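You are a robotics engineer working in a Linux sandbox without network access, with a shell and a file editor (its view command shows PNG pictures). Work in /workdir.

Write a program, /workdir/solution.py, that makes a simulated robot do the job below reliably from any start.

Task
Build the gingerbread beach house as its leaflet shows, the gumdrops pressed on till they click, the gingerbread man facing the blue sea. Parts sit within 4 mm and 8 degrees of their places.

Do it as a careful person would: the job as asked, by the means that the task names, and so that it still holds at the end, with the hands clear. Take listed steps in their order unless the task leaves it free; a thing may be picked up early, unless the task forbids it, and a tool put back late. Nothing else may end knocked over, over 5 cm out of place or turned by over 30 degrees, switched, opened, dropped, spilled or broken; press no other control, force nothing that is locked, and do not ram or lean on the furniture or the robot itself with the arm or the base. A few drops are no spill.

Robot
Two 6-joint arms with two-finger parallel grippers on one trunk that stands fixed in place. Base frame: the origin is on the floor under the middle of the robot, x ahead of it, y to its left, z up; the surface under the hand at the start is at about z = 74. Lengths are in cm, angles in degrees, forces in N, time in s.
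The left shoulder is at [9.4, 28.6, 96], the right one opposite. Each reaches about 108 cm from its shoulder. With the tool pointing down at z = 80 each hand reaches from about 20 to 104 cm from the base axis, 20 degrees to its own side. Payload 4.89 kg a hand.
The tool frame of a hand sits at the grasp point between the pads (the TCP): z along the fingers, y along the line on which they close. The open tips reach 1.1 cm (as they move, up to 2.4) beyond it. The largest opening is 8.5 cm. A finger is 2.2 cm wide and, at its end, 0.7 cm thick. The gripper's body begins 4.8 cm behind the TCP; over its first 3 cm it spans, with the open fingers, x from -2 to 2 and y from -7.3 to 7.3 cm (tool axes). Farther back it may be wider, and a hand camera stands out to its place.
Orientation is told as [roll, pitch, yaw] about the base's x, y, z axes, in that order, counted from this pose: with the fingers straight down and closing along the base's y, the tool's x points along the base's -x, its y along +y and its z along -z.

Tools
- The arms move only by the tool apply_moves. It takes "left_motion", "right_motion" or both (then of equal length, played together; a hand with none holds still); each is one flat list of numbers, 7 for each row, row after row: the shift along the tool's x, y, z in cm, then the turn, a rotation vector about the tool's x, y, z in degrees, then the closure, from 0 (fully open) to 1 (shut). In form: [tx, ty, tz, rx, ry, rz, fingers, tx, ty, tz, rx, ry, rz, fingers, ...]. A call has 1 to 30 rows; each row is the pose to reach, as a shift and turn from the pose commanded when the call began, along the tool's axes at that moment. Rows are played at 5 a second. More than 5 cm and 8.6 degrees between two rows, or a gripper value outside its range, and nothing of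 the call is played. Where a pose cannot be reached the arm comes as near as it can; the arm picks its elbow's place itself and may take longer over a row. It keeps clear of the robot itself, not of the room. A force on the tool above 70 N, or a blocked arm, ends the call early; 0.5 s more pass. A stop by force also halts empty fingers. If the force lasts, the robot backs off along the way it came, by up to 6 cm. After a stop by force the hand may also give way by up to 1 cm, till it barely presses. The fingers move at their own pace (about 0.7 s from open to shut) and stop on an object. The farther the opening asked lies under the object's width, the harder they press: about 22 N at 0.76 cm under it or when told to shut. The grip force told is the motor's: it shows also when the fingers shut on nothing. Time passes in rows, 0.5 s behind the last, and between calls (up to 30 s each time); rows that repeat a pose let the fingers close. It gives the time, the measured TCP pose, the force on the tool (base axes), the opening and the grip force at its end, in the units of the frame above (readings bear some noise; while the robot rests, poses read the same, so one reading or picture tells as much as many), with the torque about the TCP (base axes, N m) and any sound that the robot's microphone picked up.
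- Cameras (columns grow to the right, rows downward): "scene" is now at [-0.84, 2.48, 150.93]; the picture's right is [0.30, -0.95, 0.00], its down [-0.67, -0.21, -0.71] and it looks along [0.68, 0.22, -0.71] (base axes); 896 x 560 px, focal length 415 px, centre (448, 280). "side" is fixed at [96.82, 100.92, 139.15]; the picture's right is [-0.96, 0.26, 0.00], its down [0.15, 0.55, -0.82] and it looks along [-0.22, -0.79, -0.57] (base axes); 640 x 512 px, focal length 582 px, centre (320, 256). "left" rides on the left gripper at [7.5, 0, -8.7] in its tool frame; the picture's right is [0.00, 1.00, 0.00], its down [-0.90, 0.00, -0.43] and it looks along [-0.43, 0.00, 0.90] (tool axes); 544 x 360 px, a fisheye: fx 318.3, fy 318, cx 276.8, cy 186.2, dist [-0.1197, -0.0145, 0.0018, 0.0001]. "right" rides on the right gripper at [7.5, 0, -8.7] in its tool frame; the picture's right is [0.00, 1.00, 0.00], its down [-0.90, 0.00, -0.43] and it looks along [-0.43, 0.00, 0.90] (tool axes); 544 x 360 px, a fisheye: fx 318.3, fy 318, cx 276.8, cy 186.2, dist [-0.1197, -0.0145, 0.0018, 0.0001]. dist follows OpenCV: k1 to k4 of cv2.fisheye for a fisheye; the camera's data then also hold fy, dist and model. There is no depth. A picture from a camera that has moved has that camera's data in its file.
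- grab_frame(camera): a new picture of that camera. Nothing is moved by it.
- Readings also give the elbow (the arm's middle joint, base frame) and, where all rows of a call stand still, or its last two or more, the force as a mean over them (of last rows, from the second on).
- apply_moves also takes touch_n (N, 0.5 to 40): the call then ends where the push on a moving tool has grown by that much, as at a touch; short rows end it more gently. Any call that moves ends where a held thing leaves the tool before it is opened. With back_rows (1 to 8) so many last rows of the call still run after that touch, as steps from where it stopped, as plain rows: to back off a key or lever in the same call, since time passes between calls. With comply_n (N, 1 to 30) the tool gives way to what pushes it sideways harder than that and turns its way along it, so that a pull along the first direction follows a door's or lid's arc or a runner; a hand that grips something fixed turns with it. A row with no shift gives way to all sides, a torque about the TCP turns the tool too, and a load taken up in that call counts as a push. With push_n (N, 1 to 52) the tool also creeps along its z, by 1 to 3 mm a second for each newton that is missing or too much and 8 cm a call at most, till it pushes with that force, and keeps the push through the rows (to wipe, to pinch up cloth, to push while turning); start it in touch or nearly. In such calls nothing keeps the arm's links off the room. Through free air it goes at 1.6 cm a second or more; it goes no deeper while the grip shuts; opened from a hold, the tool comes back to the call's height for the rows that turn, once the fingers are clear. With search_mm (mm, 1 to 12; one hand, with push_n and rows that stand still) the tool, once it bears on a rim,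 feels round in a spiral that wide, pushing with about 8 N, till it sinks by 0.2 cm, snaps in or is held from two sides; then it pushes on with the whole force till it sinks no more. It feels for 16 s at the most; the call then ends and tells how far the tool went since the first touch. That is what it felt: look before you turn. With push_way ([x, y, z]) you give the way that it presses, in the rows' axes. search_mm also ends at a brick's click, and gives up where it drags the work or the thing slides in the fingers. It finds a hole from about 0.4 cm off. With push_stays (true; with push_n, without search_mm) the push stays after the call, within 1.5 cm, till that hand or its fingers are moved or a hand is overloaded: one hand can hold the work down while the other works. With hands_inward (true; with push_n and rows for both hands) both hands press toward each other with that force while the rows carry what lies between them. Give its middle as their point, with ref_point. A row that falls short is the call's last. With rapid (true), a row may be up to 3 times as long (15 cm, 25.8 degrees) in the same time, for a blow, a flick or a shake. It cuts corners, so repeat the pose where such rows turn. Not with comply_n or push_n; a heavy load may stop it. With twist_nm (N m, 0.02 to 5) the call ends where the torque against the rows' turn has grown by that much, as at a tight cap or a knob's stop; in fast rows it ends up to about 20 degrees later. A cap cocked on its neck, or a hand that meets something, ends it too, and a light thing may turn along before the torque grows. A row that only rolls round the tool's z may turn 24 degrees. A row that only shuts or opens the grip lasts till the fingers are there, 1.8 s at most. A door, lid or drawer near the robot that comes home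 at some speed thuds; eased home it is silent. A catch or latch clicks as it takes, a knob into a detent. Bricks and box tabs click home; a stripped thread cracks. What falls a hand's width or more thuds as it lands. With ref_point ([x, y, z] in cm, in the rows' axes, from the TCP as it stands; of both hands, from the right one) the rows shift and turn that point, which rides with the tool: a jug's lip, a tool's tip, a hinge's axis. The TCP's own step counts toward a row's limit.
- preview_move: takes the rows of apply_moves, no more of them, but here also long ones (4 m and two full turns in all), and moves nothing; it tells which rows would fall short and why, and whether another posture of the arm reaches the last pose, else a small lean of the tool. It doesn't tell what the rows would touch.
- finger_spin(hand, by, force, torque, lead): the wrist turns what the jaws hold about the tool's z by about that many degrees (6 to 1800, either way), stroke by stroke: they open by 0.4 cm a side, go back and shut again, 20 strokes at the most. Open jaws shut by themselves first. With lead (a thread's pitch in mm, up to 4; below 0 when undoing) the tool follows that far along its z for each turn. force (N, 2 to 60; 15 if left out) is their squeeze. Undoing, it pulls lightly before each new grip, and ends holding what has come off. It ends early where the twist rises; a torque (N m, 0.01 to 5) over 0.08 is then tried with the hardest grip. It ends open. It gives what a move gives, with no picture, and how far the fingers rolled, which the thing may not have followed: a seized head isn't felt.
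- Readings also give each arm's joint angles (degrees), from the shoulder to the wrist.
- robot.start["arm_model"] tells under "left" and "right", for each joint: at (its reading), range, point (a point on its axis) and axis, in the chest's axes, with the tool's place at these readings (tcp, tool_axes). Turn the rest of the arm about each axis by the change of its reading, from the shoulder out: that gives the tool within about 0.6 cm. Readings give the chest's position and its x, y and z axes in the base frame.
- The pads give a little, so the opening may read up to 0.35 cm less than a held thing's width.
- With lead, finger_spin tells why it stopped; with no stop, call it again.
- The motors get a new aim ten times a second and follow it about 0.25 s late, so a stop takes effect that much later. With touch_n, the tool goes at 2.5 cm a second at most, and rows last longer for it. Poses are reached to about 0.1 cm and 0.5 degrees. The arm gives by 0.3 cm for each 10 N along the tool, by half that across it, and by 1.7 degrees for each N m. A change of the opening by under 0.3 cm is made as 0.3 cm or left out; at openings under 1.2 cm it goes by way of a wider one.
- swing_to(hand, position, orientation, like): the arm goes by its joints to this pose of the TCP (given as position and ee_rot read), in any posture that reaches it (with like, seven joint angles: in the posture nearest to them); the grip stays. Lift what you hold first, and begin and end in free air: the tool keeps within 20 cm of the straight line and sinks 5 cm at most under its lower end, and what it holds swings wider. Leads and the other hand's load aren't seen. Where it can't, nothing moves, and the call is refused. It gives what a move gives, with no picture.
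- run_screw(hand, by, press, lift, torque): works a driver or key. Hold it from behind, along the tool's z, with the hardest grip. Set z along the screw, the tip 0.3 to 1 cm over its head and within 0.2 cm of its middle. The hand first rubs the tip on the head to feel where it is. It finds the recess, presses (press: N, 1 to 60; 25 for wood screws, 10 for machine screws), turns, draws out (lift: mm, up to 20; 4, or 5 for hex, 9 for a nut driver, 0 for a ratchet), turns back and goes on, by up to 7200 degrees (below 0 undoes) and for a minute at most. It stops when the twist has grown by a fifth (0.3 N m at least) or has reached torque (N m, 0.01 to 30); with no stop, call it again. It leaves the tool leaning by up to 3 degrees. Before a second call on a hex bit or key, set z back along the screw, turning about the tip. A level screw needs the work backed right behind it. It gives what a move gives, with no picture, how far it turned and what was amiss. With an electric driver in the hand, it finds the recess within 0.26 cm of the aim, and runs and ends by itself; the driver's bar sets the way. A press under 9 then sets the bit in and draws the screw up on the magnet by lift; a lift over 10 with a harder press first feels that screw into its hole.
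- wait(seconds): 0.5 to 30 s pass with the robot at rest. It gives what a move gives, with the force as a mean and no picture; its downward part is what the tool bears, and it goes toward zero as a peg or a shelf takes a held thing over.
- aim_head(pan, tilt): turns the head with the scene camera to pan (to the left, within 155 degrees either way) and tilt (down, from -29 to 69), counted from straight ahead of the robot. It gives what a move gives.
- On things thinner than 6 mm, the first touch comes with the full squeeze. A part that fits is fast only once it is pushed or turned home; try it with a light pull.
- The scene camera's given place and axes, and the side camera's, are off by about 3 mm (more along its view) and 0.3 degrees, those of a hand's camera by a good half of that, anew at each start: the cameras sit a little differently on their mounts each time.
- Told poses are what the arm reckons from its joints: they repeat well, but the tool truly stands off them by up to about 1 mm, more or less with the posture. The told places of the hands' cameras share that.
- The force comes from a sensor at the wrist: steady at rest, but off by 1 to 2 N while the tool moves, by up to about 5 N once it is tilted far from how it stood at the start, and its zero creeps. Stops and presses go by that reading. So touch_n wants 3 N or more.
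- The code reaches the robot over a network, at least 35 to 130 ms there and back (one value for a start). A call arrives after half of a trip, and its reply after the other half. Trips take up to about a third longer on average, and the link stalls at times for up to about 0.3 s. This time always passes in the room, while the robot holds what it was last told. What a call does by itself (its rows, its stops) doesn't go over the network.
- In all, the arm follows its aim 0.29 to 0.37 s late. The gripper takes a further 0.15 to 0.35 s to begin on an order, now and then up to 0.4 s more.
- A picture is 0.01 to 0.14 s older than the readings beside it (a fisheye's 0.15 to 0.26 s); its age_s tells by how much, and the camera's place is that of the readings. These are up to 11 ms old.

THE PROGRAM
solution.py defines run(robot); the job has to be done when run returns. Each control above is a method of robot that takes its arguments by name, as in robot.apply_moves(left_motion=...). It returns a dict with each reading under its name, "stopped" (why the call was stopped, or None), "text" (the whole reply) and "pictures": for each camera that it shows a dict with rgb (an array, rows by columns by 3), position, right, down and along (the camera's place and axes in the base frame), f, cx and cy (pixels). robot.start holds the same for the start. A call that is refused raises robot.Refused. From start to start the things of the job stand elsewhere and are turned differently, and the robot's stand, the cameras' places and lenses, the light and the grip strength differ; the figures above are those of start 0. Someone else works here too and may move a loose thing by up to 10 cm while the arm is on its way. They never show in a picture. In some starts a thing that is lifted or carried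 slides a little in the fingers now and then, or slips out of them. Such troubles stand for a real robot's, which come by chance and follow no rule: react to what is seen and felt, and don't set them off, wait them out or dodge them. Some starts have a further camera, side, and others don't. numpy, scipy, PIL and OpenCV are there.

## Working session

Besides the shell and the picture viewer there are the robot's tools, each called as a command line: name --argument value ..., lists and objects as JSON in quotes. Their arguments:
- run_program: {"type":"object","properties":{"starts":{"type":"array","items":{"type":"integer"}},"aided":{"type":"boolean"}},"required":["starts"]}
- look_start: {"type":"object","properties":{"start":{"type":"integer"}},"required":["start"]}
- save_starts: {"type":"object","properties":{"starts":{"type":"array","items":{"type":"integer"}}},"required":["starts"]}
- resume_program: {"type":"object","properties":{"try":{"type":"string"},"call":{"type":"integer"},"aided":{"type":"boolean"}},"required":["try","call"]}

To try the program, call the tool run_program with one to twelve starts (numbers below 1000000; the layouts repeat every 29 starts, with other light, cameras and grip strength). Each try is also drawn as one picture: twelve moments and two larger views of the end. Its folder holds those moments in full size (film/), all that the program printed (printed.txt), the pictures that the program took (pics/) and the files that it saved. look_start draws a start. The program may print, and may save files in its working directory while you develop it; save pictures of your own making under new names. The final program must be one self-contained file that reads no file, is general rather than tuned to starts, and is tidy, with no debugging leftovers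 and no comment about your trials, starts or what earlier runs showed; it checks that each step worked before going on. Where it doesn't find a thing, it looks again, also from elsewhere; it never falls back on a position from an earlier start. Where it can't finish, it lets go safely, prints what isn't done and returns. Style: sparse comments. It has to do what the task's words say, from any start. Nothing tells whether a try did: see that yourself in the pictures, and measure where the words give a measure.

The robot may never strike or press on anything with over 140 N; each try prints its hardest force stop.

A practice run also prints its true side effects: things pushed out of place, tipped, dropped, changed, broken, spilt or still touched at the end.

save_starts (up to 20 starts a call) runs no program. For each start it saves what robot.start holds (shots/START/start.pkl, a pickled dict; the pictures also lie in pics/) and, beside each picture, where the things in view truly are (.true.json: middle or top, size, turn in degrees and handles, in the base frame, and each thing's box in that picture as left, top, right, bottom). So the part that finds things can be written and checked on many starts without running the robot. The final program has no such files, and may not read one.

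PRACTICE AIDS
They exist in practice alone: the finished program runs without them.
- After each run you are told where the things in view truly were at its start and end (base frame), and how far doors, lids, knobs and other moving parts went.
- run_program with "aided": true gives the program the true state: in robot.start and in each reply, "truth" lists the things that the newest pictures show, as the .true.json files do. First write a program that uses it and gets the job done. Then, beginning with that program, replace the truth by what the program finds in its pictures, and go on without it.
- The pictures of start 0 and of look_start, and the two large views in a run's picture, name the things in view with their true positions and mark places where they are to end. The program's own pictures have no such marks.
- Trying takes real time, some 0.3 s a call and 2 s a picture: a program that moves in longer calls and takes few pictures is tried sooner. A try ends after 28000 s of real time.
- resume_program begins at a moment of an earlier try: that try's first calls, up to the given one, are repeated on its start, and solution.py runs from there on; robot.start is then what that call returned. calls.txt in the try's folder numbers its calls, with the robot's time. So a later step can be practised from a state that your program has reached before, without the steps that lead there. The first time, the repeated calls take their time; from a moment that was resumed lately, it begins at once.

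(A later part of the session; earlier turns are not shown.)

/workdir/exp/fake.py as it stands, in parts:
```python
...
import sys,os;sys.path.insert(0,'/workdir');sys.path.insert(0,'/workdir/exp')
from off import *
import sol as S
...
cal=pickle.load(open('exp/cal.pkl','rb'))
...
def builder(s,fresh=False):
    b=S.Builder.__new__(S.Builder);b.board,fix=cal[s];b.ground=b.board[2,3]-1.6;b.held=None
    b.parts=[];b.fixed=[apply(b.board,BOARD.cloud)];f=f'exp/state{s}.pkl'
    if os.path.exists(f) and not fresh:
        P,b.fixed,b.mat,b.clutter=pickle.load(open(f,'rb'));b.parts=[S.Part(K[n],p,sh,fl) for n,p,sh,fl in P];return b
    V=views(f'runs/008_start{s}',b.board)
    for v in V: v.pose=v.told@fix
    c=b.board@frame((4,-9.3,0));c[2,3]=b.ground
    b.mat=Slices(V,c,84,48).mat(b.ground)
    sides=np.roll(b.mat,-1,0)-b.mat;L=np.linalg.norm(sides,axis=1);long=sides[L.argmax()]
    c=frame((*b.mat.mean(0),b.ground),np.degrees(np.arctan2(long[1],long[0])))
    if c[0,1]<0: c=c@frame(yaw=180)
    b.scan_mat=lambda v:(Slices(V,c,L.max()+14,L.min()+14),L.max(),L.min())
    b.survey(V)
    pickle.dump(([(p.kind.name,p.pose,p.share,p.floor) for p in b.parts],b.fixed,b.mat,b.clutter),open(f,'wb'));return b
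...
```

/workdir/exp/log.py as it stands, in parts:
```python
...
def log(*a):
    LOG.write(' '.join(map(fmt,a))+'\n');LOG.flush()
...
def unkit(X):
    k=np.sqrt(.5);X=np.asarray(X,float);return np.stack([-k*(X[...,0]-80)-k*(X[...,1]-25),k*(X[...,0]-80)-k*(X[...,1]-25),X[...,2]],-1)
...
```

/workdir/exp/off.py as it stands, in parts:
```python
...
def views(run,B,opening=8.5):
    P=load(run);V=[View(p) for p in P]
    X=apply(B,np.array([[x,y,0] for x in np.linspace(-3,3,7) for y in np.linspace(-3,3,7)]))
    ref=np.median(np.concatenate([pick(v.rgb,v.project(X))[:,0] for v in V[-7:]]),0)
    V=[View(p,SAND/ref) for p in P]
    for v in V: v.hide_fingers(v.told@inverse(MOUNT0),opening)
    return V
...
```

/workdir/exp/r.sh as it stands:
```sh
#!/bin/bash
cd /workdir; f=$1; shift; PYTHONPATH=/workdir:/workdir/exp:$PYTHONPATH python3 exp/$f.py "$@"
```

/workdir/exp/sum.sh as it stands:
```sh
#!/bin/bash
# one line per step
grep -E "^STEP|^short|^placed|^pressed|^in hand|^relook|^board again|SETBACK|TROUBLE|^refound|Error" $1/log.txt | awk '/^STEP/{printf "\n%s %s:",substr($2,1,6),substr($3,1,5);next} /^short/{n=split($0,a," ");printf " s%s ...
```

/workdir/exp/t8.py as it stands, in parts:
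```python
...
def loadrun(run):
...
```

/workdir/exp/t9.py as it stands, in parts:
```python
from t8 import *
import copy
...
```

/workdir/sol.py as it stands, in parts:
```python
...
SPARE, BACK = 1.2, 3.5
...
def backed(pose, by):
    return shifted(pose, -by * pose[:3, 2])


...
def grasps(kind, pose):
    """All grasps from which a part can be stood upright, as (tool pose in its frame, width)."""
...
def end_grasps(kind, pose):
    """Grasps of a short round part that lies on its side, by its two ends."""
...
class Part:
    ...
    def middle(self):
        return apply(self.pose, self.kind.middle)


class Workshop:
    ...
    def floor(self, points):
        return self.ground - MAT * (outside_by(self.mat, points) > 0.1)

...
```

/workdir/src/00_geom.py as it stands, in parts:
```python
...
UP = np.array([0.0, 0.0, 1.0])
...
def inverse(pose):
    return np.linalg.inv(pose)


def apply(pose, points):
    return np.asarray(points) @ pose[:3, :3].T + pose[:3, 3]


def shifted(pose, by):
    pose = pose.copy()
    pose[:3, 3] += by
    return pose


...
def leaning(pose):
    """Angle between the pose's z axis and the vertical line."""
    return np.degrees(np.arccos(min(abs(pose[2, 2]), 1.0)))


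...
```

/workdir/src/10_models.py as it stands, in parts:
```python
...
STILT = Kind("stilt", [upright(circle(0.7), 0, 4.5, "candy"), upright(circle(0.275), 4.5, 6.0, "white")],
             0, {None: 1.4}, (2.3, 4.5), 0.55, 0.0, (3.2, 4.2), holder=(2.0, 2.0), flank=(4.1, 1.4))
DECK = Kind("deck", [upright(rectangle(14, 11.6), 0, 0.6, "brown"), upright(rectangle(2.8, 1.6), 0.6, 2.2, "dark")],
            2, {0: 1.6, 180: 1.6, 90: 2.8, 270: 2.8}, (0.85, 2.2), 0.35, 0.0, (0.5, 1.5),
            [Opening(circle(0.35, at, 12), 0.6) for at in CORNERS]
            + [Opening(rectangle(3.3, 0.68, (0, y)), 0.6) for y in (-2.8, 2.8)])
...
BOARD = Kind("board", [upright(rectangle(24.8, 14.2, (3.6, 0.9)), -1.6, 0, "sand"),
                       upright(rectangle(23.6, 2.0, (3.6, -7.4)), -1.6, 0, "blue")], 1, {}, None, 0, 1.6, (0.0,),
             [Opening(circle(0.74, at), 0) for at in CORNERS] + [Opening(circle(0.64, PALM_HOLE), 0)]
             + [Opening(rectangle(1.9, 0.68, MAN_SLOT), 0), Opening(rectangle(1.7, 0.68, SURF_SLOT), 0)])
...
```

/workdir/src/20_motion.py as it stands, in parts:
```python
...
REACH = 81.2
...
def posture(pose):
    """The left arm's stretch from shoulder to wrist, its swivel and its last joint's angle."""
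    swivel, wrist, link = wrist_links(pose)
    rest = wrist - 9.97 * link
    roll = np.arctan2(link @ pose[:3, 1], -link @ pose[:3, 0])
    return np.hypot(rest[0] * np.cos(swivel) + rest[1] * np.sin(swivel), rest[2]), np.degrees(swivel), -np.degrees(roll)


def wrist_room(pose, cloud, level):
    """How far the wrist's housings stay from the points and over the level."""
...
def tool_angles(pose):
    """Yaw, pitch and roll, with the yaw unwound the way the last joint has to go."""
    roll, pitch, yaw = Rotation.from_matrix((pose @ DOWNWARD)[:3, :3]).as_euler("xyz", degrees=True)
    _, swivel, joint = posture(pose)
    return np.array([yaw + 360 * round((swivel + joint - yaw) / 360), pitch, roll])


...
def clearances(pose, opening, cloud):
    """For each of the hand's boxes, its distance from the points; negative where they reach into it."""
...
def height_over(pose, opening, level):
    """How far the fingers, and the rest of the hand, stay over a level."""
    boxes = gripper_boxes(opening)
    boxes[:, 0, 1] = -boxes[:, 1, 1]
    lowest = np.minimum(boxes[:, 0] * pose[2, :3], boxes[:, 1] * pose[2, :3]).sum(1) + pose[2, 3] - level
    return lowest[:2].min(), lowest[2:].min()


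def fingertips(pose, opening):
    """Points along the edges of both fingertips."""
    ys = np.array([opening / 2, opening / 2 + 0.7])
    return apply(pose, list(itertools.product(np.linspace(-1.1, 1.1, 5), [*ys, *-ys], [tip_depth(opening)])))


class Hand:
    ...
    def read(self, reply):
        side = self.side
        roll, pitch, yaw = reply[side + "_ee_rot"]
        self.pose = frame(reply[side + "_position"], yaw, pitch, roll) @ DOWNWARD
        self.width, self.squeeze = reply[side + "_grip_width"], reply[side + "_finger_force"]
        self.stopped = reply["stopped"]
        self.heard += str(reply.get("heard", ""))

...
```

run_program --starts '[146,148,150,151,153,155,156,157]' --aided true

```text
start 146: the program ran to its end; ended at 581 s after 333 calls; force stops 0; side effects: none; picture: runs/015_start146/film.png
truly, at the start (base frame, cm): candy stilt middle [59.9, 22.8, 77.9], turned -135.0 degrees; candy stilt middle [56.5, 19.4, 77.9], turned -135.0 degrees; candy stilt middle [53.1, 16.1, 77.9], turned -135.0 degrees; candy stilt middle [49.7, 12.7, 77.9], turned -135.0 degrees; gingerbread deck middle [106.3, 36.5, 76.0], turned -135.0 degrees; gingerbread gable middle [100.5, 44.5, 79.8], turned -135.0 degrees; gingerbread wall middle [94.0, 51.0, 77.6], turned -135.0 degrees; gingerbread roof middle [81.9, 40.3, 75.8], turned -135.0 degrees; gingerbread gable middle [97.2, 47.7, 79.8], turned -135.0 degrees; gingerbread wall middle [90.7, 54.2, 77.6], turned -135.0 degrees; gingerbread roof middle [70.8, 35.7, 75.8], turned 46.0 degrees; ridge candy middle [87.1, 45.5, 76.2], turned -135.0 degrees; palm trunk middle [61.3, 3.0, 81.6], turned -135.0 degrees; palm top middle [64.6, 8.6, 75.6], turned -64.0 degrees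; cookie surfboard middle [62.6, 15.9, 78.6], turned -135.0 degrees; gingerbread man middle [56.4, 9.8, 78.3], turned -135.0 degrees
truly, at the end (base frame, cm): candy stilt middle [83.3, 21.5, 78.3], turned -120.0 degrees; candy stilt middle [91.4, 29.6, 78.3], turned -133.0 degrees; candy stilt middle [89.7, 15.1, 78.3], turned -135.0 degrees; candy stilt middle [97.8, 23.2, 78.3], turned -121.0 degrees; gingerbread deck middle [90.5, 22.3, 80.8], turned -135.0 degrees; gingerbread gable middle [100.5, 44.5, 79.8], turned -135.0 degrees; gingerbread wall middle [94.0, 51.0, 77.6], turned -135.0 degrees; gingerbread roof middle [81.9, 40.3, 75.8], turned -135.0 degrees; gingerbread gable middle [97.2, 47.7, 79.8], turned -135.0 degrees; gingerbread wall middle [90.7, 54.2, 77.6], turned -135.0 degrees; gingerbread roof middle [70.8, 35.7, 75.8], turned 46.0 degrees; ridge candy middle [87.1, 45.5, 76.2], turned -135.0 degrees; palm trunk middle [61.3, 3.0, 81.6], turned -135.0 degrees; palm top middle [64.6, 8.6, 75.6], turned -63.0 degrees; cookie surfboard middle [62.6, 15.9, 78.6], turned -135.0 degrees; gingerbread man middle [56.4, 9.8, 78.3], turned -135.0 degrees
Trying again: the fingers missed the red gumdrop.
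Trying again: the fingers missed the red gumdrop.
Trying again: the fingers missed the red gumdrop.
Trying again: the fingers missed the red gumdrop.
Trying again: the fingers missed the red gumdrop.
Trying again: the fingers missed the red gumdrop.
Trying again: the fingers missed the red gumdrop.
TROUBLE the red gumdrop would not go into its place

start 148: the program ran to its end; ended at 834 s after 483 calls; force stops 0; side effects: none; picture: runs/015_start148/film.png
truly, at the start (base frame, cm): candy stilt middle [59.9, 22.8, 77.9], turned -135.0 degrees; candy stilt middle [56.5, 19.4, 77.9], turned -135.0 degrees; candy stilt middle [53.1, 16.1, 77.9], turned -135.0 degrees; candy stilt middle [49.7, 12.7, 77.9], turned -135.0 degrees; gingerbread deck middle [106.3, 36.5, 76.0], turned -135.0 degrees; gingerbread gable middle [100.5, 44.5, 79.8], turned -135.0 degrees; gingerbread wall middle [94.0, 51.0, 77.6], turned -135.0 degrees; gingerbread roof middle [81.9, 40.3, 75.8], turned -135.0 degrees; gingerbread gable middle [97.2, 47.7, 79.8], turned -135.0 degrees; gingerbread wall middle [90.7, 54.2, 77.6], turned -135.0 degrees; gingerbread roof middle [75.4, 33.8, 75.8], turned -135.0 degrees; ridge candy middle [87.1, 45.5, 76.2], turned -135.0 degrees; palm trunk middle [61.3, 3.0, 81.6], turned -135.0 degrees; palm top middle [68.0, 9.8, 75.6], turned -135.0 degrees; cookie surfboard middle [62.6, 15.9, 78.6], turned -135.0 degrees; gingerbread man middle [56.4, 9.8, 78.3], turned -135.0 degrees
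truly, at the end (base frame, cm): candy stilt middle [83.3, 21.4, 78.3], turned -123.0 degrees; candy stilt middle [91.3, 29.6, 78.3], turned -135.0 degrees; candy stilt middle [89.7, 15.1, 78.3], turned -134.0 degrees; candy stilt middle [97.8, 23.2, 78.3], turned -121.0 degrees; gingerbread deck middle [90.5, 22.4, 80.8], turned -134.0 degrees; gingerbread gable middle [88.5, 24.3, 84.2], turned -134.0 degrees; gingerbread wall middle [88.3, 19.9, 83.1], turned 135.0 degrees; gingerbread roof middle [92.7, 24.6, 88.0], turned -134.0 degrees; gingerbread gable middle [92.6, 20.4, 84.2], turned -134.0 degrees; gingerbread wall middle [92.8, 24.5, 83.1], turned 136.0 degrees; gingerbread roof middle [88.4, 20.1, 88.0], turned -134.0 degrees; ridge candy middle [90.6, 22.2, 89.5], turned -134.0 degrees; palm trunk middle [83.4, 11.5, 82.0], turned -121.0 degrees; palm top middle [83.4, 11.5, 88.2], turned -105.0 degrees; cookie surfboard middle [78.7, 20.6, 79.0], turned -135.0 degrees; gingerbread man middle [77.9, 16.0, 78.6], turned -134.0 degrees
Trying again: the roof does not sit in its place.

start 150: the program ran to its end; ended at 801 s after 457 calls; force stops 0; side effects: none; picture: runs/015_start150/film.png
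truly, at the start (base frame, cm): candy stilt middle [59.9, 22.8, 77.9], turned -135.0 degrees; candy stilt middle [56.5, 19.4, 77.9], turned -135.0 degrees; candy stilt middle [53.1, 16.1, 77.9], turned -135.0 degrees; candy stilt middle [49.7, 12.7, 77.9], turned -135.0 degrees; gingerbread deck middle [106.1, 32.8, 76.0], turned 147.0 degrees; gingerbread gable middle [100.5, 44.5, 79.8], turned -135.0 degrees; gingerbread wall middle [94.0, 51.0, 77.6], turned -135.0 degrees; gingerbread roof middle [81.9, 41.3, 75.8], turned -144.0 degrees; gingerbread gable middle [97.2, 47.7, 79.8], turned -135.0 degrees; gingerbread wall middle [90.7, 54.2, 77.6], turned -135.0 degrees; gingerbread roof middle [69.2, 28.4, 75.8], turned 173.0 degrees; ridge candy middle [87.1, 45.5, 76.2], turned -135.0 degrees; palm trunk middle [61.3, 3.0, 81.6], turned -135.0 degrees; palm top middle [67.0, -3.7, 75.6], turned 64.0 degrees; cookie surfboard middle [62.6, 15.9, 78.6], turned -135.0 degrees; gingerbread man middle [56.4, 9.8, 78.3], turned -135.0 degrees
truly, at the end (base frame, cm): candy stilt middle [83.3, 21.5, 78.3], turned -121.0 degrees; candy stilt middle [91.4, 29.6, 78.3], turned -135.0 degrees; candy stilt middle [89.7, 15.1, 78.3], turned -136.0 degrees; candy stilt middle [97.8, 23.2, 78.3], turned -122.0 degrees; gingerbread deck middle [90.5, 22.3, 80.8], turned -135.0 degrees; gingerbread gable middle [88.5, 24.3, 84.2], turned -135.0 degrees; gingerbread wall middle [88.2, 20.1, 83.1], turned 134.0 degrees; gingerbread roof middle [92.7, 24.4, 88.0], turned -135.0 degrees; gingerbread gable middle [92.5, 20.3, 84.3], turned -136.0 degrees; gingerbread wall middle [92.9, 24.5, 83.1], turned 135.0 degrees; gingerbread roof middle [88.3, 20.1, 88.0], turned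 -135.0 degrees; ridge candy middle [90.5, 22.3, 89.5], turned -135.0 degrees; palm trunk middle [83.4, 11.6, 82.0], turned -121.0 degrees; palm top middle [83.4, 11.6, 88.2], turned 134.0 degrees; cookie surfboard middle [78.9, 20.4, 79.0], turned -136.0 degrees; gingerbread man middle [77.9, 16.0, 78.6], turned -135.0 degrees
Trying again: the roof is not where it was.

start 151: the program ran to its end; ended at 769 s after 458 calls; force stops 0; side effects: none; picture: runs/015_start151/film.png
truly, at the start (base frame, cm): candy stilt middle [59.9, 29.9, 77.9], turned -135.0 degrees; candy stilt middle [56.5, 26.5, 77.9], turned -135.0 degrees; candy stilt middle [53.1, 23.1, 77.9], turned -135.0 degrees; candy stilt middle [49.7, 19.7, 77.9], turned -135.0 degrees; gingerbread deck middle [106.3, 43.6, 76.0], turned -135.0 degrees; gingerbread gable middle [100.5, 51.5, 79.8], turned -135.0 degrees; gingerbread wall middle [94.0, 58.1, 77.6], turned -135.0 degrees; gingerbread roof middle [81.9, 47.4, 75.8], turned -135.0 degrees; gingerbread gable middle [97.2, 54.8, 79.8], turned -135.0 degrees; gingerbread wall middle [90.7, 61.3, 77.6], turned -135.0 degrees; gingerbread roof middle [71.0, 45.3, 75.8], turned -45.0 degrees; ridge candy middle [87.1, 52.6, 76.2], turned -135.0 degrees; palm trunk middle [61.3, 10.1, 81.6], turned -135.0 degrees; palm top middle [69.4, 10.0, 75.6], turned 149.0 degrees; cookie surfboard middle [62.6, 23.0, 78.6], turned -135.0 degrees; gingerbread man middle [56.4, 16.8, 78.3], turned -135.0 degrees
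truly, at the end (base frame, cm): candy stilt middle [97.8, 30.2, 78.3], turned -134.0 degrees; candy stilt middle [91.4, 36.6, 78.3], turned -136.0 degrees; candy stilt middle [89.7, 22.2, 78.3], turned -135.0 degrees; candy stilt middle [83.3, 28.6, 78.3], turned -121.0 degrees; gingerbread deck middle [90.5, 29.4, 80.8], turned -135.0 degrees; gingerbread gable middle [88.6, 31.3, 84.2], turned -135.0 degrees; gingerbread wall middle [88.3, 27.0, 83.1], turned 135.0 degrees; gingerbread roof middle [92.7, 31.6, 88.0], turned -135.0 degrees; gingerbread gable middle [92.5, 27.3, 84.3], turned -135.0 degrees; gingerbread wall middle [92.8, 31.6, 83.1], turned 134.0 degrees; gingerbread roof middle [88.3, 27.2, 88.0], turned 45.0 degrees; ridge candy middle [90.5, 29.4, 89.5], turned -135.0 degrees; palm trunk middle [83.5, 18.6, 82.0], turned -120.0 degrees; palm top middle [83.4, 18.6, 88.2], turned 136.0 degrees; cookie surfboard middle [78.9, 27.4, 79.0], turned -135.0 degrees; gingerbread man middle [77.9, 23.0, 78.6], turned -135.0 degrees
Trying again: the roof is not where it was.

start 153: the program ran to its end; ended at 354 s after 202 calls; force stops 0; side effects: none; picture: runs/015_start153/film.png
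truly, at the start (base frame, cm): candy stilt middle [59.9, 22.8, 77.9], turned -135.0 degrees; candy stilt middle [56.5, 19.4, 77.9], turned -135.0 degrees; candy stilt middle [53.1, 16.1, 77.9], turned -135.0 degrees; candy stilt middle [49.7, 12.7, 77.9], turned -135.0 degrees; gingerbread deck middle [108.3, 34.5, 76.0], turned 74.0 degrees; gingerbread gable middle [100.5, 44.5, 79.8], turned -135.0 degrees; gingerbread wall middle [94.0, 51.0, 77.6], turned -135.0 degrees; gingerbread roof middle [81.9, 40.3, 75.8], turned -135.0 degrees; gingerbread gable middle [97.2, 47.7, 79.8], turned -135.0 degrees; gingerbread wall middle [90.7, 54.2, 77.6], turned -135.0 degrees; gingerbread roof middle [73.2, 30.1, 75.8], turned 122.0 degrees; ridge candy middle [87.1, 45.5, 76.2], turned -135.0 degrees; palm trunk middle [61.3, 3.0, 81.6], turned -135.0 degrees; palm top middle [66.8, -0.8, 75.6], turned 7.0 degrees; cookie surfboard middle [62.6, 15.9, 78.6], turned -135.0 degrees; gingerbread man middle [56.4, 9.8, 78.3], turned -135.0 degrees
truly, at the end (base frame, cm): candy stilt middle [83.3, 21.5, 78.3], turned -120.0 degrees; candy stilt middle [91.4, 29.5, 78.3], turned -138.0 degrees; candy stilt middle [89.6, 15.2, 78.3], turned -135.0 degrees; candy stilt middle [97.8, 23.2, 78.3], turned -120.0 degrees; gingerbread deck middle [90.5, 22.4, 80.8], turned 45.0 degrees; gingerbread gable middle [100.5, 44.5, 79.8], turned -135.0 degrees; gingerbread wall middle [94.0, 51.0, 77.6], turned -135.0 degrees; gingerbread roof middle [81.9, 40.3, 75.8], turned -135.0 degrees; gingerbread gable middle [97.2, 47.7, 79.8], turned -135.0 degrees; gingerbread wall middle [90.7, 54.2, 77.6], turned -135.0 degrees; gingerbread roof middle [73.2, 30.1, 75.8], turned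 122.0 degrees; ridge candy middle [87.1, 45.5, 76.2], turned -135.0 degrees; palm trunk middle [61.3, 3.0, 81.6], turned -135.0 degrees; palm top middle [66.8, -0.8, 75.6], turned 7.0 degrees; cookie surfboard middle [62.6, 15.9, 78.6], turned -135.0 degrees; gingerbread man middle [56.4, 9.8, 78.3], turned -135.0 degrees
TROUBLE the green gumdrop cannot be gripped where it lies

start 155: the program ran to its end; ended at 785 s after 448 calls; force stops 0; side effects: none; picture: runs/015_start155/film.png
truly, at the start (base frame, cm): candy stilt middle [59.9, 22.8, 77.9], turned -135.0 degrees; candy stilt middle [56.5, 19.4, 77.9], turned -135.0 degrees; candy stilt middle [53.1, 16.1, 77.9], turned -135.0 degrees; candy stilt middle [49.7, 12.7, 77.9], turned -135.0 degrees; gingerbread deck middle [106.3, 36.5, 76.0], turned -135.0 degrees; gingerbread gable middle [100.5, 44.5, 79.8], turned -135.0 degrees; gingerbread wall middle [94.0, 51.0, 77.6], turned -135.0 degrees; gingerbread roof middle [81.2, 42.9, 75.8], turned -117.0 degrees; gingerbread gable middle [97.2, 47.7, 79.8], turned -135.0 degrees; gingerbread wall middle [90.7, 54.2, 77.6], turned -135.0 degrees; gingerbread roof middle [66.8, 29.4, 75.8], turned 90.0 degrees; ridge candy middle [87.1, 45.5, 76.2], turned -135.0 degrees; palm trunk middle [61.3, 3.0, 81.6], turned -135.0 degrees; palm top middle [66.3, 10.0, 75.6], turned 146.0 degrees; cookie surfboard middle [62.6, 15.9, 78.6], turned -135.0 degrees; gingerbread man middle [56.4, 9.8, 78.3], turned -135.0 degrees
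truly, at the end (base frame, cm): candy stilt middle [83.3, 21.5, 78.3], turned -121.0 degrees; candy stilt middle [91.4, 29.6, 78.3], turned -136.0 degrees; candy stilt middle [89.7, 15.1, 78.3], turned -135.0 degrees; candy stilt middle [97.8, 23.2, 78.3], turned -122.0 degrees; gingerbread deck middle [90.5, 22.3, 80.8], turned -135.0 degrees; gingerbread gable middle [88.6, 24.3, 84.2], turned -135.0 degrees; gingerbread wall middle [88.3, 20.1, 83.1], turned 134.0 degrees; gingerbread roof middle [92.8, 24.6, 88.0], turned -135.0 degrees; gingerbread gable middle [92.6, 20.4, 84.2], turned -135.0 degrees; gingerbread wall middle [92.9, 24.7, 83.1], turned 135.0 degrees; gingerbread roof middle [88.3, 20.2, 88.0], turned 45.0 degrees; ridge candy middle [90.6, 22.4, 89.5], turned -135.0 degrees; palm trunk middle [83.5, 11.6, 82.0], turned -118.0 degrees; palm top middle [83.5, 11.6, 88.2], turned 139.0 degrees; cookie surfboard middle [78.9, 20.4, 79.0], turned -135.0 degrees; gingerbread man middle [78.0, 16.0, 78.6], turned -135.0 degrees

start 156: the program ran to its end; ended at 966 s after 554 calls; force stops 0; side effects: none; picture: runs/015_start156/film.png
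truly, at the start (base frame, cm): candy stilt middle [59.9, 22.8, 77.9], turned -135.0 degrees; candy stilt middle [56.5, 19.4, 77.9], turned -135.0 degrees; candy stilt middle [53.1, 16.1, 77.9], turned -135.0 degrees; candy stilt middle [49.7, 12.7, 77.9], turned -135.0 degrees; gingerbread deck middle [108.7, 39.1, 76.0], turned -52.0 degrees; gingerbread gable middle [100.5, 44.5, 79.8], turned -135.0 degrees; gingerbread wall middle [94.0, 51.0, 77.6], turned -135.0 degrees; gingerbread roof middle [81.9, 40.3, 75.8], turned -135.0 degrees; gingerbread gable middle [97.2, 47.7, 79.8], turned -135.0 degrees; gingerbread wall middle [90.7, 54.2, 77.6], turned -135.0 degrees; gingerbread roof middle [71.6, 37.0, 75.8], turned -114.0 degrees; ridge candy middle [87.1, 45.5, 76.2], turned -135.0 degrees; palm trunk middle [61.3, 3.0, 81.6], turned -135.0 degrees; palm top middle [71.3, 8.3, 75.6], turned -14.0 degrees; cookie surfboard middle [62.6, 15.9, 78.6], turned -135.0 degrees; gingerbread man middle [56.4, 9.8, 78.3], turned -135.0 degrees
truly, at the end (base frame, cm): candy stilt middle [83.3, 21.4, 78.3], turned -121.0 degrees; candy stilt middle [91.4, 29.6, 78.3], turned -133.0 degrees; candy stilt middle [89.7, 15.1, 78.3], turned -135.0 degrees; candy stilt middle [97.8, 23.2, 78.3], turned -121.0 degrees; gingerbread deck middle [90.5, 22.3, 80.8], turned -135.0 degrees; gingerbread gable middle [88.5, 24.3, 84.2], turned -136.0 degrees; gingerbread wall middle [88.3, 20.0, 83.1], turned 135.0 degrees; gingerbread roof middle [92.7, 24.4, 88.0], turned -135.0 degrees; gingerbread gable middle [92.5, 20.3, 84.2], turned -136.0 degrees; gingerbread wall middle [92.8, 24.4, 83.1], turned 134.0 degrees; gingerbread roof middle [88.3, 20.1, 88.0], turned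 -135.0 degrees; ridge candy middle [90.5, 22.2, 89.5], turned -135.0 degrees; palm trunk middle [83.4, 11.6, 82.0], turned -122.0 degrees; palm top middle [83.5, 11.5, 88.2], turned 13.0 degrees; cookie surfboard middle [79.1, 20.1, 79.0], turned -135.0 degrees; gingerbread man middle [77.9, 15.9, 78.6], turned -135.0 degrees
Trying again: the roof does not sit in its place.
Trying again: the palm top does not sit in its place.
Trying again: the palm top does not sit in its place.
Trying again: the palm top does not sit in its place.
Trying again: the palm top does not sit in its place.

start 157: the program ran to its end; ended at 239 s after 136 calls; force stops 0; side effects: none; picture: runs/015_start157/film.png
truly, at the start (base frame, cm): candy stilt middle [59.9, 22.8, 77.9], turned -135.0 degrees; candy stilt middle [56.5, 19.4, 77.9], turned -135.0 degrees; candy stilt middle [53.1, 16.1, 77.9], turned -135.0 degrees; candy stilt middle [49.7, 12.7, 77.9], turned -135.0 degrees; gingerbread deck middle [110.1, 36.6, 76.0], turned 44.0 degrees; gingerbread gable middle [100.5, 44.5, 79.8], turned -135.0 degrees; gingerbread wall middle [94.0, 51.0, 77.6], turned -135.0 degrees; gingerbread roof middle [76.0, 45.3, 75.8], turned -45.0 degrees; gingerbread gable middle [97.2, 47.7, 79.8], turned -135.0 degrees; gingerbread wall middle [90.7, 54.2, 77.6], turned -135.0 degrees; gingerbread roof middle [75.4, 33.8, 75.8], turned -135.0 degrees; ridge candy middle [87.1, 45.5, 76.2], turned -135.0 degrees; palm trunk middle [61.3, 3.0, 81.6], turned -135.0 degrees; palm top middle [71.1, 3.7, 75.6], turned -70.0 degrees; cookie surfboard middle [62.6, 15.9, 78.6], turned -135.0 degrees; gingerbread man middle [56.4, 9.8, 78.3], turned -135.0 degrees
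truly, at the end (base frame, cm): candy stilt middle [83.3, 21.5, 78.3], turned -121.0 degrees; candy stilt middle [91.4, 29.6, 78.3], turned -138.0 degrees; candy stilt middle [89.7, 15.1, 78.3], turned -136.0 degrees; candy stilt middle [97.7, 23.2, 78.3], turned -120.0 degrees; gingerbread deck middle [110.1, 36.6, 76.0], turned 44.0 degrees; gingerbread gable middle [100.5, 44.5, 79.8], turned -135.0 degrees; gingerbread wall middle [94.0, 51.0, 77.6], turned -135.0 degrees; gingerbread roof middle [76.0, 45.3, 75.7], turned -45.0 degrees; gingerbread gable middle [97.2, 47.7, 79.8], turned -135.0 degrees; gingerbread wall middle [90.7, 54.2, 77.6], turned -135.0 degrees; gingerbread roof middle [75.4, 33.8, 75.8], turned -135.0 degrees; ridge candy middle [87.1, 45.5, 76.2], turned -135.0 degrees; palm trunk middle [61.3, 3.0, 81.6], turned -135.0 degrees; palm top middle [71.1, 3.7, 75.6], turned -70.0 degrees; cookie surfboard middle [62.6, 15.9, 78.6], turned -135.0 degrees; gingerbread man middle [56.4, 9.8, 78.3], turned -135.0 degrees
TROUBLE the deck cannot be gripped where it lies
```

```bash
cd /workdir; for s in 148 156; do echo "== $s"; exp/sum.sh runs/015_start$s | grep -v -E "^stilt|^$" | cut -c1-250; done; for s in 148 150 151 155 156; do grep END runs/015_start$s/log.txt | awk '{print $(NF-3),$(NF-2),$(NF-1),$NF}' | grep -E "gable|wall|roof|surf|man|top|trunk|gumd" | tr '\n' ';'; echo; done
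```

```text
== 148
deck 5.55: R0.79/0.91/0.57 H0.88[0.0,-0.04,0.14][-0.02,-0.05,0.05] s1.48 p-0.09 P0.74[-0.02,0.03,0.02]
green gumdr: R0.92/0.89/0.83 s0.17 p-0.04snap
red gumdr: R0.96/0.95/0.89 s0.16 p-0.04snap
green gumdr: R0.95/0.95/0.82 s0.14 p-0.06snap
red gumdr: R0.96/0.98/0.89 s0.19 p-0.02snap
gable 0.88: R0.85/0.88/0.77 s0.0 P0.63[-0.32,0.08,-0.41] P0.59[0.24,-0.04,0.16]
gable 1.48: R0.85/0.9/0.8 s-0.07 P0.72[-0.01,0.06,-0.04]
wall 1.43: R0.9/0.9/0.85 s0.61 p-0.11 P0.51[0.08,0.01,0.08]
wall 0.59: R0.91/0.91/0.85 s-0.09 P0.44[0.16,-0.27,0.01] P0.59[0.07,0.11,-0.16]
roof 1.38: R0.81/0.78/0.66 H0.84[-0.05,-0.04,0.2][0.21,-0.01,-0.06] s0.06 P0.8[0.06,0.05,-0.07]
roof 1.04: R0.81/0.87/0.61 H0.82[-0.09,-0.03,0.24][0.02,-1.07,0.14] s-0.18 P0.76[0.23,-0.04,0.43] P0.74[-0.27,0.0,-0.29] | SETBACK the roof does not sit in its place
roof 0.55: R0.79/0.82/0.74 H0.96[-0.11,0.0,0.2][0.19,-1.8,-0.17] s0.31 P0.87[-0.11,-0.06,0.06]
ridge 0.64: R0.83/0.83/0.7 s-0.01 P0.83[-0.01,0.07,0.08]
palm trunk: R0.73/0.72/0.74 s-0.08 P0.79[0.07,0.0,-0.07]
palm top: R0.67/0.67/0.66 H0.63[-0.09,-0.04,0.05][0.02,-0.17,-0.13] s-0.14 P0.7[0.04,-0.01,-0.02]
ginger man: R0.77/0.81/0.7 s-0.2 P0.8[0.04,-0.03,-0.18]
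surfbo 1.67: R0.89/0.92/0.73 s0.02 P0.69[-0.12,-0.37,-0.18] P0.82[0.09,0.07,0.09]
== 156
deck 6.88: R0.82/0.91/0.57 H0.82[0.01,-0.01,0.02][-0.01,0.07,0.02] s0.0 P0.73[0.04,0.03,0.01]
green gumdr: R0.96/0.96/0.88 s0.13 p0.02snap
red gumdr: R0.94/0.92/0.91 s0.19 p0.01snap
green gumdr: R0.89/0.91/0.71 s0.12 p-0.02snap
red gumdr: R0.92/0.93/0.92 s0.19 p0.0snap
gable 0.87: R0.85/0.85/0.78 s-0.05 P0.88[0.01,-0.08,-0.05]
gable 1.47: R0.86/0.88/0.8 s-0.04 P0.83[-0.14,-0.08,-0.15]
wall 1.51: R0.85/0.88/0.86 s-0.05 P0.55[-0.05,-0.26,-0.01]
wall 0.68: R0.91/0.89/0.86 s-0.08 P0.53[-0.08,0.07,-0.16]
roof 1.44: R0.83/0.84/0.7 H0.87[-0.05,-0.01,0.13][0.03,-0.7,-0.04] s0.04 P0.72[0.1,0.03,0.0]
roof 1.12: R0.85/0.9/0.67 H0.95[-0.01,0.01,0.09][0.0,-1.2,0.04] s-0.06 P0.74[0.23,-0.05,0.47] P0.73[-0.21,0.0,-0.29] | SETBACK the roof does not sit in its place
roof 0.52: R0.78/0.82/0.73 H0.8[0.06,0.0,0.15][0.02,0.84,-0.11] s0.15 P0.9[-0.09,-0.04,0.04]
ridge 0.65: R0.86/0.87/0.72 s0.01 P0.82[0.04,0.0,0.1]
palm trunk: R0.78/0.79/0.74 s-0.06 P0.8[-0.01,0.03,-0.12]
palm top: R0.68/0.67/0.65 H0.63[-0.07,0.01,0.03][-0.05,0.54,-0.08] s-0.15 P0.71[0.05,0.02,0.05] P0.71[0.0,0.0,0.0] | SETBACK the palm top does not sit in its place
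palm top: R0.71/0.71/0.71 H0.69[-0.06,0.0,0.13][-0.01,0.47,0.09] s0.0 P0.7[0.0,-0.02,0.07] P0.7[0.02,0.01,-0.02] | SETBACK the palm top does not sit in its place
palm top: R0.71/0.72/0.7 H0.7[-0.07,-0.01,0.08][0.1,0.33,-0.05] s-0.1 P0.71[0.05,0.0,0.02] P0.71[0.0,0.0,0.01] | SETBACK the palm top does not sit in its place
palm top: R0.7/0.72/0.71 H0.68[-0.07,0.0,0.13][0.06,0.54,0.0] s0.03 P0.71[-0.01,0.01,0.03] P0.72[0.0,-0.01,0.01] | SETBACK the palm top does not sit in its place
palm top: R0.71/0.71/0.72 H0.69[-0.09,0.0,0.11][0.08,0.81,-0.05] s0.05 P0.71[0.01,0.05,-0.02]
ginger man: R0.78/0.82/0.69 s-0.13 P0.67[-0.07,0.0,-0.3]
surfbo 1.04: R0.88/0.91/0.77 s0.02 P0.82[-0.02,0.39,0.02]
gable [0.03,-2.81,84.2] -134.0 1;wall [3.29,0.16,83.1] 135.0 0;roof [-3.15,-0.06,88.0] -134.0 35;gable [-0.11,2.84,84.2] -134.0 1;wall [-3.15,0.08,83.1] 136.0 0;roof [3.08,0.08,88.0] -134.0 35;trunk [12.69,2.63,82.0] -121.0 0;top [12.69,2.63,88.2] -105.0 0;surfboard [9.58,-7.13,79.0] -135.0 5;man [13.4,-4.44,78.6] -134.0 0;
gable [0.03,-2.81,84.2] -135.0 0;wall [3.22,-0.06,83.1] 134.0 0;roof [-3.01,0.08,88.0] -135.0 35;gable [0.03,2.84,84.3] -136.0 1;wall [-3.22,0.16,83.1] 135.0 0;roof [3.15,0.01,88.0] -135.0 35;trunk [12.62,2.56,82.0] -121.0 0;top [12.62,2.56,88.2] 134.0 0;surfboard [9.58,-6.85,79.0] -136.0 0;man [13.4,-4.44,78.6] -135.0 0;
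gable [-4.99,-7.69,84.2] -135.0 0;wall [-1.73,-4.87,83.1] 135.0 0;roof [-8.1,-5.01,88.0] -135.0 35;gable [-4.92,-2.11,84.3] -135.0 1;wall [-8.17,-4.94,83.1] 134.0 0;roof [-1.87,-5.01,88.0] 45.0 35;trunk [7.6,-2.32,82.0] -120.0 0;top [7.67,-2.39,88.2] 136.0 0;surfboard [4.63,-11.79,79.0] -135.0 0;man [8.45,-9.39,78.6] -135.0 0;
gable [-0.04,-2.74,84.2] -135.0 0;wall [3.15,0.01,83.1] 134.0 0;roof [-3.22,0.01,88.0] -135.0 35;gable [-0.11,2.84,84.2] -135.0 0;wall [-3.36,0.01,83.1] 135.0 0;roof [3.08,-0.06,88.0] 45.0 35;trunk [12.55,2.63,82.0] -118.0 0;top [12.55,2.63,88.2] 139.0 0;surfboard [9.58,-6.85,79.0] -135.0 0;man [13.33,-4.37,78.6] -135.0 0;
gable [0.03,-2.81,84.2] -136.0 0;wall [3.22,0.08,83.1] 135.0 0;roof [-3.01,0.08,88.0] -135.0 35;gable [0.03,2.84,84.2] -136.0 0;wall [-3.08,0.16,83.1] 134.0 0;roof [3.15,0.01,88.0] -135.0 35;trunk [12.62,2.56,82.0] -122.0 0;top [12.62,2.7,88.2] 13.0 0;surfboard [9.65,-6.49,79.0] -135.0 5;man [13.47,-4.37,78.6] -135.0 0;
```

```bash
cd /workdir && grep -E "^STEP (roof|palm top)|^placed|SETBACK" runs/015_start156/log.txt | awk '/^STEP/{f=1} f' | cut -c1-130 | head -24; awk '/^STEP palm top/{n++} n==1' runs/015_start156/log.txt | grep held | cut -c1-20,60-140| tail -6;  awk '/^STEP roof/{n++} n==2' runs/015_start156/log.txt | grep -v " pic " | cut -c1-140 | sed -n 7,20p
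```

```text
STEP roof 1.44 [-12.14,-9.53,74.84] [0.08,-26.0,0.0] [5.14,0.31,-23.93]
placed 0.72 [0.1,0.03,0.0] [-0.3,4.76,-3.34]
STEP roof 1.12 [-2.53,-14.42,74.81] [36.46,14.0,-0.01] [14.21,-16.49,17.4]
placed 0.74 [0.23,-0.05,0.47] [2.13,6.4,-2.91]
placed 0.73 [-0.21,0.0,-0.29] [-2.78,0.51,-0.48]
SETBACK the roof does not sit in its place
STEP roof 0.52 [-2.93,9.32,87.37] [41.04,-3.8,0.89] [44.6,3.0,0.0]
placed 0.9 [-0.09,-0.04,0.04] [0.53,-0.48,-0.41]
placed 0.82 [0.04,0.0,0.1] [0.31,-0.01,0.36]
placed 0.8 [-0.01,0.03,-0.12] [-0.03,-0.03,0.0]
STEP palm top 0.12 [17.96,5.68,74.84] [-28.66,0.0,0.0] [-0.09,0.0,0.01]
placed 0.71 [0.05,0.02,0.05] [-0.99,-0.25,7.25]
placed 0.71 [0.0,0.0,0.0] [0.24,0.44,0.09]
SETBACK the palm top does not sit in its place
STEP palm top 0.04 [7.11,11.93,87.51] [-7.75,0.51,0.54] [-15.09,0.0,0.01]
placed 0.7 [0.0,-0.02,0.07] [-0.96,0.3,-7.14]
placed 0.7 [0.02,0.01,-0.02] [0.06,-0.07,-0.2]
SETBACK the palm top does not sit in its place
STEP palm top 0.07 [7.07,11.9,87.5] [-22.43,0.7,0.61] [-15.09,0.0,0.01]
placed 0.71 [0.05,0.0,0.02] [-0.83,0.04,-8.25]
placed 0.71 [0.0,0.0,0.01] [0.16,-0.28,-0.17]
SETBACK the palm top does not sit in its place
STEP palm top 0.07 [7.12,11.92,87.49] [-23.52,0.69,0.08] [-15.09,0.0,0.01]
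placed 0.71 [-0.01,0.01,0.03] [-0.61,-0.18,-8.19]
  #410 t722/1170 4  64 9.0   held [0.01,-0.03,2.29] y15 t0
  #411 t724/1173 9  64 8.9   held [-0.02,-0.03,2.33] y15 t0
  #413 t727/1177 7 t.64 8.7   held [0.04,0.02,2.27] y15 t0
  #414 t728/1179 4 t 1.64 8.5   held [0.03,-0.06,2.32] y15 t0
  #415 t731/1186 11  1.6 7.0 TOUCH11  held [0.05,0.03,2.11] y22 t0
at grasp [-0.02,0.01,0.03]
  #331 t597/1005 3  [-2.91,-14.39,78.17] F [-0.1,0.8,1.0] w 1.6 11.0   
  #332 t599/1008 4  [-3.78,-14.3,82.09] F [-0.2,1.2,-0.8] w 1.6 11.0   held [-0.24,0.01,2.3] y-151 t0
  #333 t602/1012 12  [0.19,10.02,94.37] F [0.7,0.5,-0.1] w 1.6 10.8   held [-0.24,0.03,2.34] y-150 t35
in hand 0.95 [-0.01,0.01,0.09] [0.0,-1.2,0.04]
  #335 t604/1015 7 t6 [-1.29,9.48,91.27] F [-0.7,1.0,-0.5] w 1.6 10.1   held [-0.25,-0.01,2.34] y-150 t35
  #336 t606/1017 4 t4 [-1.16,9.48,90.28] F [0.4,0.2,0.0] w 1.6 10.4   held [-0.24,0.01,2.35] y-150 t35
  #337 t608/1022 5 t4 [-1.24,9.57,89.97] F [0.8,1.1,0.5] w 1.6 10.7 TOUCH5  held [-0.23,0.0,2.34] y-150 t35
short (0, 0) -0.06 [0.07,-0.03]
  #338 t610/1026 3  [-1.23,9.56,89.98] F [0.7,1.1,-0.3] w 2.92 0.1   
  #339 t612/1028 6  [0.37,10.0,93.87] F [0.1,1.2,-0.8] w 2.92 0.0   
  #341 t613/1030 4  [3.71,16.96,93.61] F [0.4,0.4,-0.5] w 2.92 0.1   
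placed 0.74 [0.23,-0.05,0.47] [2.13,6.4,-2.91]
  #343 t617/1033 13  [-0.69,10.48,99.44] F [0.1,0.8,-0.2] w 2.92 0.1   
```

```bash
cd /workdir && echo 146; awk '/^STEP red/{n++} n==2' runs/015_start146/log.txt | grep -v " pic " | cut -c1-140 | head -12; grep -E "^found.*gum|^refound" runs/015_start146/log.txt | head -7; echo 153; grep -E "^found.*gum|^refound|^STEP.*gum" runs/015_start153/log.txt; echo 157;  grep -E "^found (deck|roof)" runs/015_start157/log.txt; grep -h -B3 -A12 "SETBACK" runs/015_start150/log.txt | grep -E "relook|sight|refound"
```

```text
146
STEP red gumdrop 0.49 [34.1,-11.22,73.91] [44.69,8.0,0.0] [-0.04,8.0,0.0]
  #218 t385/666 17  [33.33,-3.24,83.02] F [0.2,0.1,1.4] w 3.48 0.1   
  #220 t387/669 5  [33.32,-11.23,80.95] F [0.3,0.0,0.7] w 3.48 0.1   
relook 0.92 0.94 0.65 [-0.04,-0.04,0.02] [0.0,0.0,-0.01]
  #222 t388/671 3  [33.66,-11.19,78.86] F [0.1,-0.1,1.0] w 3.0 0.0   
  #223 t390/673 6 t5 [33.93,-11.17,77.32] F [0.0,0.1,1.5] w 3.0 0.0 TOUCH5  
at grasp [-0.05,0.02,-0.57]
SETBACK the fingers missed the red gumdrop
  #224 t392/676 3  [33.93,-11.17,77.32] F [0.4,-0.3,1.2] w 4.2 0.1   
  #225 t393/678 4  [33.31,-11.18,81.28] F [0.3,-0.3,0.5] w 4.2 0.1   
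  #226 t395/679 6  [38.33,-9.29,92.26] F [0.4,0.0,0.8] w 8.52 0.0   
  #228 t398/682 10  [40.57,-14.88,91.21] F [1.0,0.4,0.3] w 8.52 0.0   
found red gumdrop 0.91 [-1.19,-5.39,74.8] -135.46 0.0
found red gumdrop 0.65 [34.1,-11.22,73.91] -135.31 0.0
found green gumdrop 0.88 [16.1,5.99,74.77] -135.3 0.0
found green gumdrop 0.82 [-11.1,-16.49,74.77] -135.31 0.0
refound red gumdrop 0.88 [34.11,-11.21,74.75] -0.03 4.5
refound red gumdrop 0.88 [34.12,-11.23,74.79] 88.22 3.9
refound red gumdrop 0.85 [34.1,-11.19,74.74] 90.04 2.52
153
found red gumdrop 0.94 [13.94,7.11,74.93] -134.78 0.0
found red gumdrop 0.64 [26.62,-2.47,74.93] -134.94 0.0
found green gumdrop 0.84 [14.04,-4.6,74.92] -134.94 0.0
found green gumdrop 0.89 [12.12,-17.64,74.89] -99.31 86.15
STEP green gumdrop 0.96 [14.04,-4.6,74.92] [-104.94,-14.0,0.0] [-0.59,-14.0,0.0]
STEP red gumdrop 0.08 [13.94,7.11,74.93] [0.22,0.0,0.0] [-0.59,0.0,0.0]
157
found deck 0.59 [-29.54,13.11,74.94] -135.87 0.01
found roof 0.67 [-2.97,-9.46,74.86] -44.65 0.0
found roof 0.67 [-11.57,-16.83,74.81] -134.98 17.58
relook 0.43 0.0 0.65 [-0.04,-0.03,0.02] [-0.01,-0.01,0.02]
```

```bash
cd /workdir && python3 - <<'EOF'
s=open('exp/fake.py').read()
s=s.replace("b.board,fix=cal[s];b.ground=b.board[2,3]-1.6;b.held=None","b.held=None;b.snags=[]")
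s=s.replace("""    b.parts=[];b.fixed=[apply(b.board,BOARD.cloud)];f=""","""    if s not in cal:
        run=sorted(r for r in glob.glob(f'runs/*_start{s}') if len(glob.glob(r+'/pics/*left.png'))>26 and open(r+'/log.txt').read().count('found deck'))[-1]
        L,B,view=loadrun(run);w=view(2,8.5);cal[s]=(B,inverse(w.told)@w.pose);pickle.dump(cal,open('exp/cal.pkl','wb'))
    b.board,fix=cal[s];b.ground=b.board[2,3]-1.6
    b.parts=[];b.fixed=[apply(b.board,BOARD.cloud)];f=""")
s=s.replace("""    V=views(f'runs/008_start{s}',b.board)
""","""    if s<128: V=views(f'runs/008_start{s}',b.board)
    else:
        run=sorted(r for r in glob.glob(f'runs/*_start{s}') if len(glob.glob(r+'/pics/*left.png'))>26 and open(r+'/log.txt').read().count('found deck'))[-1]
        L,B,view=loadrun(run);V=[view(n,8.5) for n in range(2,29)]
""").replace("from off import *","from t8 import *")
open('exp/fake.py','w').write(s)
EOF
cat > exp/t12.py <<'EOF'
from fake import *
def diag(b,p,opts,n=6):
    site=b.site(p,[p.middle()],p.sunk+.5);R=[]
    for g,w in opts:
        P=p.pose@g;top=shifted(P,site.rise*UP);hov=backed(top,BACK);o=w+SPARE
        rooms=np.min([clearances(q,o,site.cloud) for q in (P,backed(P,2.5),backed(P,5),top,backed(top,BACK/2),hov,shifted(hov,3*UP))],0)
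        tips=fingertips(P,o);v=[clearances(g,o,p.kind.cloud).min()-.08,REACH-posture(top)[0],REACH-posture(P)[0],(168-abs(posture(top)[2]))/10,(tips[:,2]-b.floor(tips)).min()+.05,height_over(P,o,site.ground)[1]-.6,wrist_room(P,site.things,site.ground+4)-.1,(-P[2,2]-.4)*10,rooms.min()-.1]
        R.append((min(v),np.round(tool_angles(P)).tolist(),w,np.round(v,1).tolist(),int(rooms.argmin())))
    print(p.kind.name,unkit(p.middle()).round(1),'own reachT reachP roll floor ground wrist lean room')
    for r in sorted(R,key=lambda r:-r[0])[:n]: print('  ',round(r[0],2),*r[1:])
if __name__=='__main__':
    b=builder(157);p=[p for p in b.parts if p.kind is DECK][0];diag(b,p,grasps(DECK,p.pose))
    b=builder(153);b.parts=[p for p in b.parts if p.kind is not STILT]
    for p in b.parts:
        if 'gum' in p.kind.name and (leaning(p.pose)>45 or unkit(p.middle())[0]>25): diag(b,p,grasps(p.kind,p.pose)+end_grasps(p.kind,p.pose))
    print(unkit(np.c_[b.mat,np.zeros(4)]).round(2).tolist())
    b=builder(146);print(unkit(np.c_[b.mat,np.zeros(4)]).round(2).tolist())
EOF
exp/r.sh t12; for r in runs/009_* runs/012_start149 runs/015_*; do awk '/^STEP/{f=0} /^STEP palm top/{f=1;printf "| "} f' $r/log.txt | grep -oE "^\||y-?[0-9]+ t" | tr -d 't\n'; done
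```

```text
icing [0.35,0.0]
deck [-29.5  13.1  76. ] own reachT reachP roll floor ground wrist lean room
   -2.08 [134.0, 38.0, -0.0] 2.8 [0.3, -2.1, -2.1, 3.9, 1.1, 3.2, 8.8, 3.9, -0.8] 6
   -2.1 [-46.0, -38.0, 0.0] 2.8 [0.3, -2.1, -2.1, 11.7, 1.1, 2.7, 8.8, 3.9, -2.1] 7
   -2.1 [-46.0, -44.0, 0.0] 2.8 [0.3, -1.1, -1.2, 11.8, 1.1, 1.3, 4.8, 3.2, -2.1] 7
   -2.1 [-46.0, -50.0, 0.0] 2.8 [0.3, -0.6, -0.6, 12.0, 1.1, -0.1, 3.0, 2.4, -2.1] 7
   -2.22 [134.0, 44.0, -0.0] 2.8 [0.3, -1.1, -1.2, 3.8, 1.1, 2.9, 4.8, 3.2, -2.2] 6
   -2.51 [-46.0, -56.0, 0.0] 2.8 [0.3, -0.4, -0.4, 12.3, 1.0, -1.5, 0.1, 1.6, -2.5] 6
icing [0.34,0.0]
red gumdrop [26.6 -2.5 75.8] own reachT reachP roll floor ground wrist lean room
   -0.14 [0.0, 56.0, 0.0] 1.75 [0.6, 5.9, 5.9, 15.9, 0.4, 1.6, 5.4, 1.6, -0.1] 3
   -0.18 [-60.0, -8.0, 0.0] 1.75 [0.5, 32.1, 32.2, 12.6, 0.4, 3.4, 16.5, 5.9, -0.2] 4
   -0.21 [30.0, 26.0, 0.0] 1.75 [0.5, 22.2, 22.3, 12.8, 0.4, 3.0, 15.0, 5.0, -0.2] 2
   -0.21 [-150.0, -26.0, -0.0] 1.75 [0.5, 22.2, 22.3, 2.8, 0.4, 3.0, 15.0, 5.0, -0.2] 2
   -0.22 [30.0, 32.0, 0.0] 1.75 [0.5, 20.5, 20.6, 13.1, 0.4, 2.8, 13.6, 4.5, -0.2] 1
   -0.22 [-150.0, -32.0, -0.0] 1.75 [0.5, 20.5, 20.6, 2.5, 0.4, 2.8, 13.6, 4.5, -0.2] 1
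green gumdrop [ 12.5 -18.3  74.8] own reachT reachP roll floor ground wrist lean room
   0.13 [167.0, 30.0, 0.0] 1.75 [0.5, 51.9, 51.8, 0.4, 0.1, 1.7, 8.0, 4.7, 1.9] 0
   0.13 [-13.0, -30.0, -0.0] 1.75 [0.5, 51.9, 51.8, 15.2, 0.1, 1.7, 8.0, 4.7, 1.9] 0
   0.12 [167.0, 36.0, 0.0] 1.75 [0.6, 53.6, 53.5, 0.4, 0.1, 1.4, 5.5, 4.1, 1.9] 0
   0.12 [-13.0, -36.0, -0.0] 1.75 [0.6, 53.6, 53.5, 15.2, 0.1, 1.4, 5.5, 4.1, 1.9] 0
   -0.19 [-103.0, -20.0, 0.0] 1.65 [0.5, 38.0, 38.1, 5.4, -0.2, 2.4, 15.6, 5.4, 1.9] 0
   -0.19 [77.0, 20.0, 0.0] 1.65 [0.5, 38.0, 38.1, 10.2, -0.2, 2.4, 15.6, 5.4, 1.9] 0
[[33.02, -16.76, 0.0], [33.04, 16.99, 0.0], [-36.46, 17.04, 0.0], [-36.48, -16.71, 0.0]]
icing [0.39,0.0]
[[32.9, -16.51, 0.0], [32.91, 16.99, 0.0], [-36.59, 17.02, 0.0], [-36.6, -16.48, 0.0]]
|y-105 y-105 y-105 y-105 y-105 y-105 y-106 |y-105 y-134 |y90 y90 y90 y90 y90 y90 y90 |y14 y15 y21 y20 y21 y21 y21 |y105 y105 y105 y105 y107 |y-105 y-105 y-105 y-105 y-105 |y165 y165 y165 y164 y164 |y150 y150 y150 y149 y150 |y150 y150 y151 y151 y154 |y15 y15 y15 y15 y22 |y30 y30 y30 y30 y23 |y31 y30 y30 y30 y23 |y31 y30 y30 y30 y23 |y31 y30 y30 y30 y29 
```

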